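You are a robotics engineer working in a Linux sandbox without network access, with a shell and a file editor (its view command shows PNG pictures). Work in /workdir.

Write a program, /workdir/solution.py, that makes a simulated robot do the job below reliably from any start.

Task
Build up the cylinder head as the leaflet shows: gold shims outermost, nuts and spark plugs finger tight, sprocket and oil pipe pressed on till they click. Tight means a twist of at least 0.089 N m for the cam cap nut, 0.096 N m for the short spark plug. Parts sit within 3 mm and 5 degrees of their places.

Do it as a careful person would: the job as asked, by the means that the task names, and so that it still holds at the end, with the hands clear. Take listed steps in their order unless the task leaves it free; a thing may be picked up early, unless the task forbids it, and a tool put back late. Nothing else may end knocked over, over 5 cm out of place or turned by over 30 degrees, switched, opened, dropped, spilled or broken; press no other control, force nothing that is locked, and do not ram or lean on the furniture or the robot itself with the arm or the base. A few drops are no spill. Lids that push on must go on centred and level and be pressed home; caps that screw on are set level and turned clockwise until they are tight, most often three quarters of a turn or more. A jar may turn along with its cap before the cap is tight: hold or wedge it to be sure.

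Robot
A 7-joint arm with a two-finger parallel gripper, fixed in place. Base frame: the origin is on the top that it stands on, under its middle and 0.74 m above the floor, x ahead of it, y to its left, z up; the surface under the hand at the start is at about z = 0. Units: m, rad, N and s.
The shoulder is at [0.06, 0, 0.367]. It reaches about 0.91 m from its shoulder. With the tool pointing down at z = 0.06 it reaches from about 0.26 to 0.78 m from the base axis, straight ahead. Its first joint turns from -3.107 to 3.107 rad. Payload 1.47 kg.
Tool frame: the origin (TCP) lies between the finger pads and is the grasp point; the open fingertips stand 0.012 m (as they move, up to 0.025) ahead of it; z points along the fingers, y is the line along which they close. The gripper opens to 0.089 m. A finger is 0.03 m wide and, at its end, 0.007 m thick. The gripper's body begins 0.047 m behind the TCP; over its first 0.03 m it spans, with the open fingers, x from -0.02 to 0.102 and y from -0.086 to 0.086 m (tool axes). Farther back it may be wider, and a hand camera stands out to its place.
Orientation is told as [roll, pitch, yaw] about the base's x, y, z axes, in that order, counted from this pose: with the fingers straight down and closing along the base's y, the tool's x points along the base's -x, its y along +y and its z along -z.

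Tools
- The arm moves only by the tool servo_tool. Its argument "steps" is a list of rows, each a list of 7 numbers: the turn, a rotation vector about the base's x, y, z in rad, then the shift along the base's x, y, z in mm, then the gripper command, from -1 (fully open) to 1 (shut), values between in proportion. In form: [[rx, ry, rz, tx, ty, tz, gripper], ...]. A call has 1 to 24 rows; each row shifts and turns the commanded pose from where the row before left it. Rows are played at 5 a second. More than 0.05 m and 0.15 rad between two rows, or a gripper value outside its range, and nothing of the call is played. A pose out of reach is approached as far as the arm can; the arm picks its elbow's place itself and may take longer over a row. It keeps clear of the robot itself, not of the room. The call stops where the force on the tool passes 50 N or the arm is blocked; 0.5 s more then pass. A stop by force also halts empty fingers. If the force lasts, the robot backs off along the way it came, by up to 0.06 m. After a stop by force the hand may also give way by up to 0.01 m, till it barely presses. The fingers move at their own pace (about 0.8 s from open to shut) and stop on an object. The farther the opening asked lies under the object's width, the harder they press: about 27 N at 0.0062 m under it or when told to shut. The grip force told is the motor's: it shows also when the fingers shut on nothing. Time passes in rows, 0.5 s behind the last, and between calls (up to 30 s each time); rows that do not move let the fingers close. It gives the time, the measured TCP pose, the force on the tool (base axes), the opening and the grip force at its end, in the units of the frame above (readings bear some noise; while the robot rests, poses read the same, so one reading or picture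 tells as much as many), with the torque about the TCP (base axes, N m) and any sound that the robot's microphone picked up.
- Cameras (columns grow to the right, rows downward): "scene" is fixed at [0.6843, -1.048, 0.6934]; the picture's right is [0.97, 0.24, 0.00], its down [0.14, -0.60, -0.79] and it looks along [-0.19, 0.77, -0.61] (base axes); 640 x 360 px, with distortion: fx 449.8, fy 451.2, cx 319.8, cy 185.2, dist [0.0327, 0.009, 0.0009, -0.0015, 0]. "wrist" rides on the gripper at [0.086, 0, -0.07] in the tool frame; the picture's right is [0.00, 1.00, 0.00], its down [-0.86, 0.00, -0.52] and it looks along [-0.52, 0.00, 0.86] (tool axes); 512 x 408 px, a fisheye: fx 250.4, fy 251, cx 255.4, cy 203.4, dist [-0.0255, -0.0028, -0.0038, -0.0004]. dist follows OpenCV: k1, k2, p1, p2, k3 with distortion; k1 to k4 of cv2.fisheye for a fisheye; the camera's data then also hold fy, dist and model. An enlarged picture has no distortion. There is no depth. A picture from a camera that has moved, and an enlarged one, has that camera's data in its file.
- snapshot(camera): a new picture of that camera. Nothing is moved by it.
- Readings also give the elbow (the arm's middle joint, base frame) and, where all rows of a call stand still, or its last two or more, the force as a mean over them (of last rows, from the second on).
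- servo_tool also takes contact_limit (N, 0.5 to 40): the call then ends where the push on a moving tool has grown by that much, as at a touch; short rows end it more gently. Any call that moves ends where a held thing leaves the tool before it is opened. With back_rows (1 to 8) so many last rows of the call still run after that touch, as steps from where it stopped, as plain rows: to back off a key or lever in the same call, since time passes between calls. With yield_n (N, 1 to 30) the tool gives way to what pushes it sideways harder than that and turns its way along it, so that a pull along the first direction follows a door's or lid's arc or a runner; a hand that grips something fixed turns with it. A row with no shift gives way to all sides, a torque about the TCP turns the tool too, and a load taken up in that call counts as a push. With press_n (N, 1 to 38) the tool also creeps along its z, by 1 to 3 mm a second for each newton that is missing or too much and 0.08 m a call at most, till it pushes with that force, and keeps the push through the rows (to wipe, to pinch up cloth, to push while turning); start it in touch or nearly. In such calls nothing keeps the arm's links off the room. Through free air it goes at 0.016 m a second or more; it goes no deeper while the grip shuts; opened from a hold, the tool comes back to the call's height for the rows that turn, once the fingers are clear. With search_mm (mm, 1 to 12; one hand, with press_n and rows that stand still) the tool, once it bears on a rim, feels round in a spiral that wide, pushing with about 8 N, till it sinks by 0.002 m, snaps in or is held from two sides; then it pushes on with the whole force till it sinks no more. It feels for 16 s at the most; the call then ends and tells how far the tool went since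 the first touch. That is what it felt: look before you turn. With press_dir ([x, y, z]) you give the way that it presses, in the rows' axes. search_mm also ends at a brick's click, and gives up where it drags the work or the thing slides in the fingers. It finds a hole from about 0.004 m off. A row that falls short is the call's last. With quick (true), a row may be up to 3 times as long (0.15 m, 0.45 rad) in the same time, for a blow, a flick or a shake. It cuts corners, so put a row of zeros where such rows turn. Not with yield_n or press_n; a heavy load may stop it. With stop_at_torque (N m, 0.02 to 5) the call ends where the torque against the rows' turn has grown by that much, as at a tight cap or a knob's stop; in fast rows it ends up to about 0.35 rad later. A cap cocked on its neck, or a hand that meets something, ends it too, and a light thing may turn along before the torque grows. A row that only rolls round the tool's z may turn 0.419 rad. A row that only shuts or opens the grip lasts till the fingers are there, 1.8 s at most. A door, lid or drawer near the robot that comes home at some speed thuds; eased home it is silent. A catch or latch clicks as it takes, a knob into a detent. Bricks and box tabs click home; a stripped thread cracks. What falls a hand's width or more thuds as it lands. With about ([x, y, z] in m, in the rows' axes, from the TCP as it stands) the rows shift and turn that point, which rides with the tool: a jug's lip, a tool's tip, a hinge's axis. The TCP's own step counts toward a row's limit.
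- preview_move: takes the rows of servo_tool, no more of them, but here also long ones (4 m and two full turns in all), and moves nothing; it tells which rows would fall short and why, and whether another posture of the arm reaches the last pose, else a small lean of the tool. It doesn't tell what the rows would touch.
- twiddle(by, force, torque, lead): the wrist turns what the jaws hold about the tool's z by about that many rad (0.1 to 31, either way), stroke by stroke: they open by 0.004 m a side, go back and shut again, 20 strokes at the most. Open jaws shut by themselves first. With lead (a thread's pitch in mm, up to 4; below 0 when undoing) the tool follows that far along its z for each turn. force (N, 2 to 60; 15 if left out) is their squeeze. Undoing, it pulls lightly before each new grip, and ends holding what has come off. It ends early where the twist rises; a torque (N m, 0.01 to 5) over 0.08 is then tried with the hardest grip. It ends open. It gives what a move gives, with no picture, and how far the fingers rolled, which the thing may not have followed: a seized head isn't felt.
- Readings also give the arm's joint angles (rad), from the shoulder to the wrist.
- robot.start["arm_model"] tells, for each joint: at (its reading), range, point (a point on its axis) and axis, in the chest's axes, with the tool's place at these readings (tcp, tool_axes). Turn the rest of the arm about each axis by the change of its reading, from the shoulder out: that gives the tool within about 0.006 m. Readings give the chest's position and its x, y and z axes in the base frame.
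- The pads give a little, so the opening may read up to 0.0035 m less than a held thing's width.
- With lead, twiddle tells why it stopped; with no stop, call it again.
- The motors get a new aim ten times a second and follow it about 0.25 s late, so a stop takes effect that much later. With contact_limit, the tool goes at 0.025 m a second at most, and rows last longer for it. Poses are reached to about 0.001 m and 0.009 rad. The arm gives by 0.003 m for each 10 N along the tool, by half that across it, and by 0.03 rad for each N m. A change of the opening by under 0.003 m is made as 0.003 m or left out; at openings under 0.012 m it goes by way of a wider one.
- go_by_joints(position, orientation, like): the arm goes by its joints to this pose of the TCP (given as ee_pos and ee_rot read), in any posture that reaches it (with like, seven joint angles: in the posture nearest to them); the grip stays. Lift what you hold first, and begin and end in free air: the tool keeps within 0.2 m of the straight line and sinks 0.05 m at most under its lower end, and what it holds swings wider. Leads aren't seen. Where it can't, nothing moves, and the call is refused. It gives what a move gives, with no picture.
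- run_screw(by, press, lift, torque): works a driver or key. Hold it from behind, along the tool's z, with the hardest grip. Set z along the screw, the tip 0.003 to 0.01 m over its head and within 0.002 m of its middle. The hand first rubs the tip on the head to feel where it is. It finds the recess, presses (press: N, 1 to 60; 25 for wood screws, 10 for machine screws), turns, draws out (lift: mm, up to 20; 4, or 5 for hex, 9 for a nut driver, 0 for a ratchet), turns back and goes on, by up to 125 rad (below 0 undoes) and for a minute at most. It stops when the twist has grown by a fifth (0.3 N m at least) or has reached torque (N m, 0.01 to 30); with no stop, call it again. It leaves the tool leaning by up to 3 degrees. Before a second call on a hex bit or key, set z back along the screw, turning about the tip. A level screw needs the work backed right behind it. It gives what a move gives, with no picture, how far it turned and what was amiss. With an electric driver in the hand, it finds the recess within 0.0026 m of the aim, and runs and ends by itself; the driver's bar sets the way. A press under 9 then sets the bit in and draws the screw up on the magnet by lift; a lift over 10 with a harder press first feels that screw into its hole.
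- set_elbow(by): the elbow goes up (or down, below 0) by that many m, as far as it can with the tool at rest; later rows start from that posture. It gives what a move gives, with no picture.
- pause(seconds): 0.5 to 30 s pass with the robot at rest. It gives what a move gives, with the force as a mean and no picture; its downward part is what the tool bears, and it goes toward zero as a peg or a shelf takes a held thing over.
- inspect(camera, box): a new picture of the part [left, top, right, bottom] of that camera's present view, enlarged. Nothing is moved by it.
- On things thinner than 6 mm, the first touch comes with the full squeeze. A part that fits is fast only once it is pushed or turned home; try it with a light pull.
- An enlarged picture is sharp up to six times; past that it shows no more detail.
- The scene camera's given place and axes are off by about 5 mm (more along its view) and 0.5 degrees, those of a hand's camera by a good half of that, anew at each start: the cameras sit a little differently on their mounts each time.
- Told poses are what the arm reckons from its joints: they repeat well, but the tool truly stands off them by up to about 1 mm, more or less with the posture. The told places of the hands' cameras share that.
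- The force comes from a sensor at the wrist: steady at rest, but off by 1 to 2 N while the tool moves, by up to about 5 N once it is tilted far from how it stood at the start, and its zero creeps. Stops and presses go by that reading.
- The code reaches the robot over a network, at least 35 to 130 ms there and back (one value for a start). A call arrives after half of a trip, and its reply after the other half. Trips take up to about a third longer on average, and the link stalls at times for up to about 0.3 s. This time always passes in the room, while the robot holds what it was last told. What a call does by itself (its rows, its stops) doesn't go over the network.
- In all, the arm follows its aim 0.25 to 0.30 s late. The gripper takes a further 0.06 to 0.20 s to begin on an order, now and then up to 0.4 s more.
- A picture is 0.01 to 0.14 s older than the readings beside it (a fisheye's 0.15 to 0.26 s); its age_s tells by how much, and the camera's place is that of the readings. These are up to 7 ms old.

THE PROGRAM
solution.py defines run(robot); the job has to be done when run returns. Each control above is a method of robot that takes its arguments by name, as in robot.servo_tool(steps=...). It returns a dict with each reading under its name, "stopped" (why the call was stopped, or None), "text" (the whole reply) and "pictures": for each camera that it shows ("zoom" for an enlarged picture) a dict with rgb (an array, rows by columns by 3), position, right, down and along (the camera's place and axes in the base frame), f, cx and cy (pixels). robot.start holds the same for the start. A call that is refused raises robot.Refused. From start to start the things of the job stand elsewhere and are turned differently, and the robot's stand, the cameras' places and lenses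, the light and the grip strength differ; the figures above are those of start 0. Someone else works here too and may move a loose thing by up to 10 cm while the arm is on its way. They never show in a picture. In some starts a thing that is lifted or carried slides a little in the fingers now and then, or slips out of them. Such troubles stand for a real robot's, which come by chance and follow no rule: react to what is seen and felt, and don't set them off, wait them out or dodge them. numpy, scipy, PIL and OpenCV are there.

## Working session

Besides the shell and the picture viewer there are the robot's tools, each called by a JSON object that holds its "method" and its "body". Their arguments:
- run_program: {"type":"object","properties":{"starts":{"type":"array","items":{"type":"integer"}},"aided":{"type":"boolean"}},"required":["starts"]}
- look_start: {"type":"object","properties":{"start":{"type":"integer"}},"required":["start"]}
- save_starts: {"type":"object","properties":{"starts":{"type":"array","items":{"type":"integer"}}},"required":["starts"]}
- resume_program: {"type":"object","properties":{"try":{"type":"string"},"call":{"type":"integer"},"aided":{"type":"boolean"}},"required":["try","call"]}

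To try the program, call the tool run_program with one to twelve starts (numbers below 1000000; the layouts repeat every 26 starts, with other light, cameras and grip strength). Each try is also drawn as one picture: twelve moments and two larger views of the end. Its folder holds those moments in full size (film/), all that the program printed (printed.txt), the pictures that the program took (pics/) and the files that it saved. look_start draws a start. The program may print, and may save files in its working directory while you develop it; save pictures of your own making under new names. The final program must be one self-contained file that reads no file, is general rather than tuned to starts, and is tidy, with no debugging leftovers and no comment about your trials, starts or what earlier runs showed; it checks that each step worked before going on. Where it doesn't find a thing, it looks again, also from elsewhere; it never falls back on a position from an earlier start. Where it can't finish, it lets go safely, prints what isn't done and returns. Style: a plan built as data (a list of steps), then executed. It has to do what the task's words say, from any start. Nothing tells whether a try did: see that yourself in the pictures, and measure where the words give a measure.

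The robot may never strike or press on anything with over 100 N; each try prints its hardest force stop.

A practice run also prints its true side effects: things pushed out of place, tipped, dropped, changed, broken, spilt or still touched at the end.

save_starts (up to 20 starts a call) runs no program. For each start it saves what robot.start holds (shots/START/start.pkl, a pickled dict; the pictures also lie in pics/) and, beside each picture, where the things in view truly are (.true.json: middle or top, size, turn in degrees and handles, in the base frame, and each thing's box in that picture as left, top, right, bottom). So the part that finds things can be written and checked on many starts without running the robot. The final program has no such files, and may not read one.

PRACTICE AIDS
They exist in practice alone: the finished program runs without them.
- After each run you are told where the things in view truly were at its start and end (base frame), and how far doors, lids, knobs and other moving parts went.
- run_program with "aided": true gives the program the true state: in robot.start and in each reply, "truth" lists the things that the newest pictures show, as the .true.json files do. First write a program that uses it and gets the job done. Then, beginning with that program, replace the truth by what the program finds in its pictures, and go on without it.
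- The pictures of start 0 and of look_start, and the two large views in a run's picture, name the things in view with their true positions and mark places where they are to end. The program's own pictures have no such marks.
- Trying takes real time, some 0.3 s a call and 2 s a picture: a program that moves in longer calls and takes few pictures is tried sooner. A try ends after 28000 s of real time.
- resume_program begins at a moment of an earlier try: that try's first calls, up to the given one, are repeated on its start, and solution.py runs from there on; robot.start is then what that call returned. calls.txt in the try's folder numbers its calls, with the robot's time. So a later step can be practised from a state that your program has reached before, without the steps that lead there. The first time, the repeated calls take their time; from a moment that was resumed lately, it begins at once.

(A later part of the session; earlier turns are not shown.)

```bash
cd /workdir; wc -l src/*; cat build.sh
```

```text
   213 src/10_geometry.py
    69 src/20_models.py
   157 src/25_kinds.py
   260 src/30_vision.py
   269 src/40_hand.py
   109 src/45_find.py
   148 src/47_parts.py
   191 src/50_bench.py
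   303 src/55_scout.py
   279 src/60_grasp.py
   306 src/70_fitter.py
  2304 total
#!/bin/sh
# build.sh            -> the final program;  build.sh a.py b.py -> library + those files (development)
if [ $# -eq 0 ]; then cat src/*.py > solution.py; else cat src/*.py "$@" > solution.py; fi
python3 -m py_compile solution.py && wc -l solution.py
```

```bash
cd /workdir; cat src/25_kinds.py; cat src/70_fitter.py
```

```text
@dataclass(eq=False)
class Kind:
    name: str
    shape: Shape
    count: int
    pinches: tuple          # where the pads may bear: (point between them, closing direction, width, dislike)
    spins: int = 1          # in how many rolls about its z it is gripped alike
    rests: tuple = ()       # how it may lie: (attitude with the long side along x, headings to try)
    props: tuple = ()       # the same, for when it is propped on something
    tint: tuple = None      # weights of log red, green and blue that come to over 1 on it
    flip: np.ndarray = None  # turns it end for end, where both ends are alike
    twin: np.ndarray = None  # turns it end for end, where the ends only look alike
    hollow: bool = False    # open at the top end only, which tells it from its twin
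    lobed: bool = False     # round, but for lobes that tell its roll
    bites: tuple = (4, 7)   # how far the fingertips pass the point between the pads
    snug: bool = False      # the pads only just fit between two shoulders, and try a little aside if they catch on one
    sway: float = 0.0       # how far it may roll on a round pinch as the pads close
    homes: tuple = ()       # the poses, in the head frame, at which the kit's holders keep it

    @cached_property
    def symmetries(self):
        ends = [np.eye(4)] + [self.flip] * (self.flip is not None)
        return np.array([end @ roll for end in ends for roll in rolls(self.spins)])

    @cached_property
    def ups(self):
        """The directions in the part that point up when it lies at rest."""
        found = [attitude[2, :3] @ S[:3, :3] for attitude, _ in self.rests for S in self.symmetries] + [-EZ] * (self.twin is not None)
        return np.unique(np.round(found, 3) + 0.0, axis=0)


def headings(span, step):
    return np.radians(np.arange(0, span, step))


def rolls(count):
    return np.array([rot_z(a) for a in headings(360, 360 / count)])


def end_for_end(length):
    return shift(z=length) @ rot_x(PI)


def propped(rests, slopes):
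    return tuple((rot_y(slope) @ attitude, angles) for attitude, angles in rests for slope in slopes)


ROUND = 24
UPRIGHT, INVERTED, ON_SIDE, ON_FLAT = np.eye(4), rot_x(PI), rot_x(PI / 2), ALONG_X @ rot_z(PI / 6)
GOLD, BLUE = (0.7, 0.7, -1.4), (-2, 0, 2)
PLUG_RESTS, CAMSHAFT_RESTS = ((ON_FLAT, headings(360, 10)),), ((ALONG_X, headings(360, 4)),)
CAP_RESTS = (UPRIGHT, headings(180, 10)), (INVERTED, headings(180, 10)), (ON_SIDE, headings(360, 10))
KINDS = {kind.name: kind for kind in (
    Kind("plug", PLUG, 2, [((0, 0, 42), EY, 12, 0), ((0, 0, 49), EY, 12, 0), ((0, 0, 58), EY, 10.6, 0.4), ((0, 0, 7), EY, 13.6, 1),
                           ((0, 0, 16), EY, 20, 1), ((0, 0, 25), EY, 23, 1), ((0, 0, 36), EZ, 74, 1.2)], ROUND,
         PLUG_RESTS, propped(PLUG_RESTS, (-0.3, -0.15, 0.15, 0.3))),
    Kind("tappet", TAPPET, 4, [((0, 0, 20), EY, 27, 0), ((0, 0, 10), EY, 27, 0.1), ((0, 0, 12), EZ, 24, 0.5)], ROUND,
         ((UPRIGHT, [0]), (ON_FLAT, headings(180, 15))), twin=end_for_end(24), hollow=True),
    Kind("nut", NUT, 4, [((0, 0, z), *across) for z in (10, 3) for across in ((EY, 13, 0), (EX, 15, 0.6))], 6,
         ((UPRIGHT, headings(60, 20)), (ON_FLAT, headings(180, 20))), tint=GOLD, twin=end_for_end(13)),
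    Kind("cap", CAP, 2, [((0, 0, 10), EX, 64, 0), ((0, 0, 11), EY, 18, 0.2)]
         + [((22, 0, 9), s * axis, width, 0.6) for s in (-1, 1) for axis, width in ((EY, 18), (EZ, 16))], 2,
         CAP_RESTS, propped(CAP_RESTS, (-0.33, 0.33))),
    *(Kind(name, SHIM, 2, [((0, 0, 2), EY, 22, 0)], ROUND, ((UPRIGHT, [0]),), ((rot_y(0.45), headings(360, 20)),), tint,
           end_for_end(4), bites=(2.6, 1.4), homes=tuple(shift(x, -26.4, 23) for x in POSTS))
      for name, tint in (("gold shim", GOLD), ("blue shim", BLUE))),
    Kind("camshaft", CAMSHAFT, 1, [((0, 0, 0), roll[:3, 1], 17.4, 0) for roll in rolls(ROUND)], 1,
         CAMSHAFT_RESTS, propped(CAMSHAFT_RESTS, (-0.3, -0.15, 0.15, 0.3)), lobed=True, snug=True, homes=(shift(0, 131.6, 75) @ ALONG_X,)),
    Kind("spacer", SPACER, 1, [((0, 0, 0), EY, 28, 0), ((0, 0, 2), EY, 28, 0.5)], ROUND, ((UPRIGHT, [0]), (ALONG_X, headings(180, 15))),
         flip=INVERTED, homes=(shift(225.2, 3.6, 35) @ ALONG_X,)),
    Kind("sprocket", SPROCKET, 1, [((0, 0, 0), EY, 55, 0)], ROUND, ((UPRIGHT, [0]),),
         flip=INVERTED, homes=(shift(290.2, 3.6, 48) @ ALONG_X,)),
    Kind("oil pipe", PIPE, 1, [((0, 0, 47), EY, 12.6, 0), ((0, 0, 30), EX, 51, 1)], 2, ((ON_SIDE, headings(360, 10)),),
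         sway=0.06, homes=(shift(250, 97.5, 20.6),)))}
SHIMS = KINDS["gold shim"], KINDS["blue shim"]


@dataclass(eq=False)
class Step:
    """One part and its place on the head."""
    kind: Kind
    seat: np.ndarray        # the part's pose when home, in the head frame
    engage: float           # how far short of the seat it can first touch
    push: float             # the force at which a push toward the seat ends, N
    play: float = 2.2       # how far short of the seat it may be let go
    thread: float = 0.0     # the last mm of the way that are screwed
    clicks: tuple = ()      # the forces with which it is pressed, one after another, till it clicks
    pressed_free: bool = False  # pressed with shut fingertips, as it would slide in the grip
    feels: bool = False     # held firmly enough to feel round for its hole
    overhangs: bool = False  # loose parts are moved out from under it first
    way_out: tuple = (0, 0, 1)
    part: "Part" = None     # the part that is on the seat or on its way in
    fast: bool = False      # screwed tight or clicked

    def __str__(self):
        return f"{self.kind.name} at ({self.seat[0, 3]:.0f}, {self.seat[1, 3]:.0f})"

    @property
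    def stands(self):
        """Whether the part stays in its hole when it is let go before it is fast."""
        return self.engage - self.thread > 4

    @property
    def guided(self):
        """Whether a hole or a pin leads the part to its seat."""
        return self.engage > 3

    @property
    def standoff(self):
        return self.engage + 14

    def out(self, head):
        return head[:3, :3] @ self.way_out

    def axes(self, head):
        """Two directions across the way in, and the way out."""
        return head[:3, :3] @ turn(align(EZ, self.way_out))[:3, :3]

    def pose_at(self, head, gap):
        return pose(self.out(head) * gap) @ head @ self.seat

    def correction(self, T, goal):
        """The move that takes the part from pose T to the goal; a round or threaded part keeps its roll."""
        is_round = self.thread or self.kind.lobed or self.kind.spins == ROUND
        spin = align(T[:3, 2], goal[:3, 2]) if is_round else rotvec_between(T, goal)
        return pose(goal[:3, 3] - T[:3, 3]) @ turned_about(np.eye(4), T[:3, 3], spin)

    def gap_of(self, head, T):
        """How far a part at that pose is short of the seat, and how far beside the way in."""
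        offset = apply(T, self.kind.shape.centre) - apply(head @ self.seat, self.kind.shape.centre)
        return offset @ self.out(head), np.linalg.norm(np.cross(offset, self.out(head)))

    def has_reached(self, head, T, gap):
        short, aside = self.gap_of(head, T)
        return short < gap and aside < 2.5

    def is_entered(self, head, T):
        """Whether a part at that pose stands square in the way in."""
        goal = nearest_to(T, self.pose_at(head, 0) @ self.kind.symmetries)
        return self.has_reached(head, T, self.engage + 2) and np.trace(self.correction(T, goal)) > 3.98


def build_plan():
    """The leaflet's steps, in its order."""
    return [
        *(Step(KINDS["tappet"], shift(x, 0, 63), engage=14, push=7, play=2.5, feels=True) for x in BORES),
        *(Step(KINDS["gold shim" if abs(x) == max(BORES) else "blue shim"], shift(x, 0, 86), engage=1.5, push=3, play=4) for x in BORES),
        Step(KINDS["camshaft"], shift(z=CAM_AXIS) @ ALONG_X, engage=11, push=10, overhangs=True),
        *(Step(KINDS["cap"], shift(x, 0, CAM_AXIS) @ rot_z(PI / 2), engage=24, push=8) for x in SADDLES),
        *(Step(KINDS["nut"], shift(x, s * STUD_Y, 119), engage=8, push=3, thread=7) for x in SADDLES for s in (-1, 1)),
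        Step(KINDS["spacer"], shift(108.5, 0, CAM_AXIS) @ ALONG_X, engage=30, push=5, feels=True, way_out=(1, 0, 0)),
        Step(KINDS["sprocket"], shift(121.5, 0, CAM_AXIS) @ ALONG_X, engage=19, push=8, play=3.5, clicks=(12, 20, 26), feels=True,
             way_out=(1, 0, 0)),
        Step(KINDS["oil pipe"], shift(0, PORT_Y, 69.5), engage=7.5, push=4, play=3.5, clicks=(24, 35), pressed_free=True),
        *(Step(KINDS["plug"], shift(x, PLUG_Y, 48.7), engage=11.3, push=4, play=4.2, thread=5) for x in SADDLES)]

# ---------------------------------------------------------------- taking, fitting and fastening

TRIES = 20
NUDGES = (0, 0, 0), (0, 1.3, 0), (0, -1.3, 0), (1.3, 0, 0), (-1.3, 0, 0)    # how far beside the way in one try after another aims
SINK = 0.8      # how much deeper than the pinch the hand is sent, as it ends a little short
LEAD, TIGHT = 1.25, 0.13    # the threads' pitch in mm, and the twist to end at in N m


class Fitter:
    def __init__(self, robot):
        self.hand = Hand(robot)
        self.bench = Bench(self.hand)
        self.scout, self.planner = Scout(self.bench), Planner(self.bench)
        self.troubles = (Setback, robot.Refused, ValueError, cv2.error)     # the last two: a picture with nothing in it to fit
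        self.move = None

    def is_done(self, step):
        return (step.part is not None and step.has_reached(self.bench.head, step.part.pose, HOME)
                and (step.fast or not (step.thread or step.clicks)))

    def persist(self, step, work, is_done):
        """Works till it is done and the hand is empty, and sets things right after each setback. Tells whether it got there."""
        for _ in range(TRIES):
            try:
                self.recover(step)
                if not is_done(step):
                    work(step)
            except self.troubles as trouble:
                print(f"{step}: {trouble}")
                self.planner.shunned += [self.move.pick.tool, self.move.put.tool] if self.move else []
            if is_done(step) and not self.bench.held:
                return True
        return False

    def carry_out(self, step, later_steps):
        for later in later_steps if step.overhangs else ():
            self.persist(later, self.move_aside, lambda later: not self.overhung(later.kind))
        self.hand.heard_click = False
        if not self.persist(step, self.work_on, self.is_done):
            raise DeadEnd("too many tries came to nothing")

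    def overhung(self, kind):
        return [part for part in self.bench.parts
                if part.kind is kind and OVERHANG.distance(apply(inv(self.bench.head), part.centre[None]))[0] < 0]

    def move_aside(self, step):
        part = self.overhung(step.kind)[0]
        if part.looks or self.scout.verify(part):
            self.pick_up(part, self.planner.move_aside(part, step))
            self.set_down(self.move.put, self.move.put.tool @ self.move.in_hand)

    def work_on(self, step):
        """Takes a part once, and brings it as near to the end of the step as that grip allows."""
        part = step.part or self.scout.loose_part(step.kind)
        move = self.planner.move_for(part, step)
        self.pick_up(part, move)
        if not move.to_seat:
            step.part, part.fitted = None, False
            self.set_down(move.put, move.put.tool @ move.in_hand)
            return
        self.insert(step)
        to_screw = step.thread and self.present_hold().axial
        if to_screw:
            self.check_thread(step)
        step.part, part.fitted = part, True
        if step.clicks and not step.pressed_free:
            step.fast = self.click(step)
        if to_screw:
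            step.fast = self.screw(step)
        self.let_go(move.put)
        self.scout.gauge(step)
        if step.pressed_free and step.has_reached(self.bench.head, part.pose, step.play):
            self.press(step)

    def pick_up(self, part, move):
        hand, bench, self.move = self.hand, self.bench, move
        part.troubles += 1
        if move is None:
            part.looks = 0
            raise Setback(f"there is no way to take the {part.kind.name}")
        way, out = move.pick.way, unit(move.pick.way)
        bench.travel(pose(way) @ move.pick.tool, move.pick.opening)
        if bench.is_wound_up():     # it unwinds more easily while the hand is empty
            bench.travel(pose(way) @ move.pick.tool)
        if not self.scout.track(part) and part.looks < 2 and not part.fitted:
            self.scout.verify(part)
            raise Setback("it is not as it was")
        tool = part.pose @ inv(move.in_hand)
        if distance(tool, move.pick.tool) > 2.5 and not self.planner.room(tool, move.hold, bench.obstacles([part]), way):
            raise Setback("it has shifted")
        hand.line(pose(way) @ tool)
        hand.advance(pose(-SINK * out) @ tool, 10, 5)
        reached = (hand.tool[:3, 3] - tool[:3, 3]) @ out < 2
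        if not (reached and self.grip(part, tool)):
            bench.held, is_void = None, hand.opening < 2
            hand.set_opening(move.pick.opening)
            hand.line(pose(way) @ tool)
            part.looks = 0
            if not reached:
                self.scout.search_near(part.centre)
            elif is_void and part.troubles > 2 and not part.fitted:
                self.scout.disbelieve(part)
            raise Setback("the fingers did not get it" if reached else "the fingers met something")
        if not part.fitted:
            hand.follow([pose(share * way + lift * EZ) @ hand.aim for share, lift in ((0.2, 2), (1, 2), (1, 10))])
            self.check_held()

    def grip(self, part, tool):
        """Shuts the fingers. They have the part if they stop at its width, or wider on a part that is seen to lie skewed in them."""
        hand, bench, hold = self.hand, self.bench, self.move.hold
        hand.set_opening(0)
        for aside in np.copysign(1, apply(inv(hand.tool), tool[:3, 3])[0]) * np.array([1.6, -3.2]) if part.kind.snug else ():
            if hand.opening > hold.width + 2.5:
                hand.set_opening(hand.opening + 6)
                hand.line(hand.aim @ shift(aside), rests=1)
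                hand.set_opening(0)
        if not -3.5 < hand.opening - hold.width < hold.skew + 2.5:
            return False
        offset = apply(inv(hand.tool), tool[:3, 3])
        bench.held, bench.in_hand = part, shift(offset[0], 0, offset[2]) @ self.move.in_hand
        return self.scout.sight_grip() or hand.opening < hold.width + 2.5

    def present_hold(self):
        return replace(self.move.hold, tool=inv(self.bench.in_hand))

    def has_lost_hold(self):
        return self.hand.opening < self.move.hold.width - 4.5

    def check_held(self):
        if self.has_lost_hold():
            raise Setback("it slipped out of the fingers")

    def check_slide(self, step):
        """A part that has slid in the fingers must still leave them room at the seat, and a screwed one be held square."""
        bench, move, hold = self.bench, self.move, self.present_hold()
        if distance(bench.in_hand, move.in_hand) > 2.5 or np.linalg.norm(rotvec_between(bench.in_hand, move.in_hand)) > 0.07:
            tool = step.correction(move.put.tool @ bench.in_hand, move.put.tool @ move.in_hand) @ move.put.tool
            if step.thread and not step.stands and not hold.axial or not self.planner.room(tool, hold, bench.obstacles()):
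                raise Setback("it has slid in the fingers")

    def set_down(self, stance, goal):
        """Sets the held part down at that pose."""
        hand, bench, part = self.hand, self.bench, self.bench.held
        bench.travel(pose(stance.way) @ goal @ inv(bench.in_hand))
        self.check_held()
        self.scout.sight_slip(hand.picture(apply(hand.tool @ bench.in_hand, part.kind.shape.centre), part.kind.shape.radius + 15))
        tool = goal @ inv(bench.in_hand)
        hand.line(pose(0.4 * stance.way) @ tool)
        hand.advance(shift(z=-2) @ tool, 3, 4)
        self.let_go(stance)
        part.looks = 0
        if stance is not self.move.pick:
            part.pose = settled(part.kind, part.pose, bench.head)

    def let_go(self, stance):
        hand, bench = self.hand, self.bench
        bench.held.pose = hand.tool @ bench.in_hand
        bench.held = None
        if hand.command > 0.99:
            hand.set_opening(stance.opening)
        hand.line(pose(stance.way) @ hand.aim, rests=1)

    def insert(self, step):
        """Brings the held part in as far as it goes without being screwed or clicked."""
        hand, bench = self.hand, self.bench
        if step.part and step.has_reached(bench.head, step.part.pose, step.engage) and self.push_in(step, bench.head):
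            return
        step.part, bench.held.fitted = None, False
        for nudge in NUDGES:
            self.back_out(step)
            T = nearest_to(self.move.put.tool @ bench.in_hand, step.pose_at(bench.head, step.standoff) @ step.kind.symmetries)
            bench.travel(step.correction(self.move.put.tool @ bench.in_hand, T) @ self.move.put.tool)
            if self.push_in(step, self.line_up(step, step.axes(bench.head) @ nudge * step.guided)):
                return
        raise Setback("it does not go in")

    def line_up(self, step, nudge):
        """Brings the held part square before its seat, just short of touching. Gives the head frame as seen from there."""
        for _ in range(4):
            self.check_held()
            head, T = self.scout.sight_seat(step)
            self.check_slide(step)
            goal = nearest_to(T, pose(nudge) @ step.pose_at(head, step.engage + 3) @ step.kind.symmetries)
            gap, aside = step.gap_of(pose(nudge) @ head, T)
            self.hand.line(step.correction(T, goal) @ self.hand.aim, 15, rests=1)
            if gap < step.engage + 6 and aside < 0.8:
                break
        return head

    def push_in(self, step, head):
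        hand, bench, out, free_force = self.hand, self.bench, step.out(head), self.hand.force

        def gap():
            return step.gap_of(head, hand.tool @ bench.in_hand)[0]

        goal = pose(-out * (max(gap() - step.thread, 0) + 2)) @ hand.aim
        for _ in range(4):
            before = gap()
            hand.line(goal, 3 if step.engage > 10 else 1.5, contact_limit=step.push)
            if gap() < step.thread + step.play or before - gap() < 1:
                break
        if gap() > step.thread + step.play and step.feels:
            hand.follow([], rests=2, press_n=10, search_mm=3, press_dir=(-out).tolist())
            hand.aim = hand.tool
        hand.ease(free_force)
        self.check_held()
        short, aside = step.gap_of(head, hand.tool @ bench.in_hand)
        if short > step.engage + 2 and step.guided:     # it touched early, so it hangs lower in the fingers than it seemed
            bench.in_hand = pose(-min(short - step.engage, 5) * out @ hand.tool[:3, :3]) @ bench.in_hand
        return short < step.thread + step.play and aside < 4.5

    def back_out(self, step):
        gap, aside = step.gap_of(self.bench.head, self.hand.tool @ self.bench.in_hand)
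        if -20 < gap < step.standoff and aside < 12:
            self.hand.line(pose(step.out(self.bench.head) * (step.standoff - gap)) @ self.hand.aim, 10)

    def click(self, step):
        """Pushes on, harder each time, till the part is heard to click."""
        hand, out, free_force = self.hand, step.out(self.bench.head), self.hand.force
        stiffness = 1.4 + 1.6 * (out @ hand.tool[:3, 2]) ** 2
        for force in step.clicks:
            if not hand.heard_click:
                hand.line(pose(-out * (force / stiffness + 3)) @ hand.aim, 1.5, contact_limit=force)
                hand.ease(free_force)
        return hand.heard_click

    def press(self, step):
        hand, stance = self.hand, self.planner.to_press(step.part)
        if stance is None:
            raise Setback("there is no way to press it")
        self.bench.travel(pose(stance.way) @ stance.tool, 0)
        hand.line(shift(z=6) @ stance.tool)
        hand.advance(shift(z=-3) @ stance.tool, 2, 3)
        step.fast = self.click(step)
        hand.line(pose(stance.way) @ stance.tool, rests=1)
        self.scout.gauge(step)

    def check_thread(self, step):
        """A part that sits on its thread can't be slid along it; a nut that can is upside down."""
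        hand, bench, part = self.hand, self.bench, self.bench.held
        start, free_force = hand.tool, hand.force
        is_deep = step.gap_of(bench.head, start @ bench.in_hand)[0] < step.thread - 2.5
        hand.line(pose(step.out(bench.head) * (5 if is_deep else -5)) @ hand.aim, 1, rests=1, contact_limit=4.5)
        if distance(hand.tool, start) < 3.5:
            hand.ease(free_force)
            return
        if part.kind.twin is not None:
            part.pose, bench.in_hand = part.pose @ part.kind.twin, bench.in_hand @ part.kind.twin
        step.part, part.fitted = None, False
        raise Setback("it does not catch the thread")

    def screw(self, step):
        """Turns the part till the twist rises. Short of the thread's end, that counts only if it recurs with the fingers higher up."""
        hand, part, has_risen = self.hand, step.part, False
        lowest, left = (step.pose_at(self.bench.head, 0) @ self.move.hold.tool)[2, 3], max(step.thread - part.screwed, 0)
        for _ in range(5):
            had_risen, (rolled, has_risen) = has_risen, hand.twiddle(min(left / LEAD * 2 * PI + 6, 25), TIGHT, LEAD)
            part.screwed += rolled / (2 * PI) * LEAD
            left = max(step.thread - part.screwed, 0)
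            if has_risen and (left < 0.2 or had_risen and rolled < 1):
                return True
            hand.line(shift(z=np.clip(lowest + left + has_risen - hand.aim[2, 3], 0, 3)) @ hand.aim, rests=1)
        return False

    def recover(self, step):
        """Empties the hand after a try that came to nothing."""
        hand, bench, part = self.hand, self.bench, self.bench.held
        if part is None:
            return
        hand.aim = hand.tool
        if self.has_lost_hold():
            self.let_go(Stance(hand.tool, 20, 0, HOVER * EZ))
            self.scout.trace_dropped(part, step)
        elif part.fitted:
            self.let_go(self.move.pick)
        else:
            self.back_out(step)
            self.scout.find_head_again()
            put = self.planner.put_away(part, self.present_hold(), step)
            self.set_down(put or self.move.pick, put.tool @ bench.in_hand if put else part.pose)

    def withdraw(self, step):
        """Leaves the hand empty and well above the work."""
        for _ in range(3):
            try:
                self.recover(step)
                self.hand.line(shift(z=max(0, 260 - self.hand.aim[2, 3])) @ self.hand.aim)
                return
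            except self.troubles as trouble:
                print(f"{step}: {trouble}")


def run(robot):
    plan, fitter = build_plan(), Fitter(robot)
    step = plan[0]
    try:
        fitter.scout.find_head()
        fitter.scout.survey()
        for k, step in enumerate(plan):
            fitter.carry_out(step, plan[k + 1:])
    except (DeadEnd, *fitter.troubles) as trouble:
        print(f"Stopped: {trouble}.")
    fitter.withdraw(step)
    undone = [str(step) for step in plan if not fitter.is_done(step)]
    print("Not done: " + "; ".join(undone) if undone else "The cylinder head is built up.")
```

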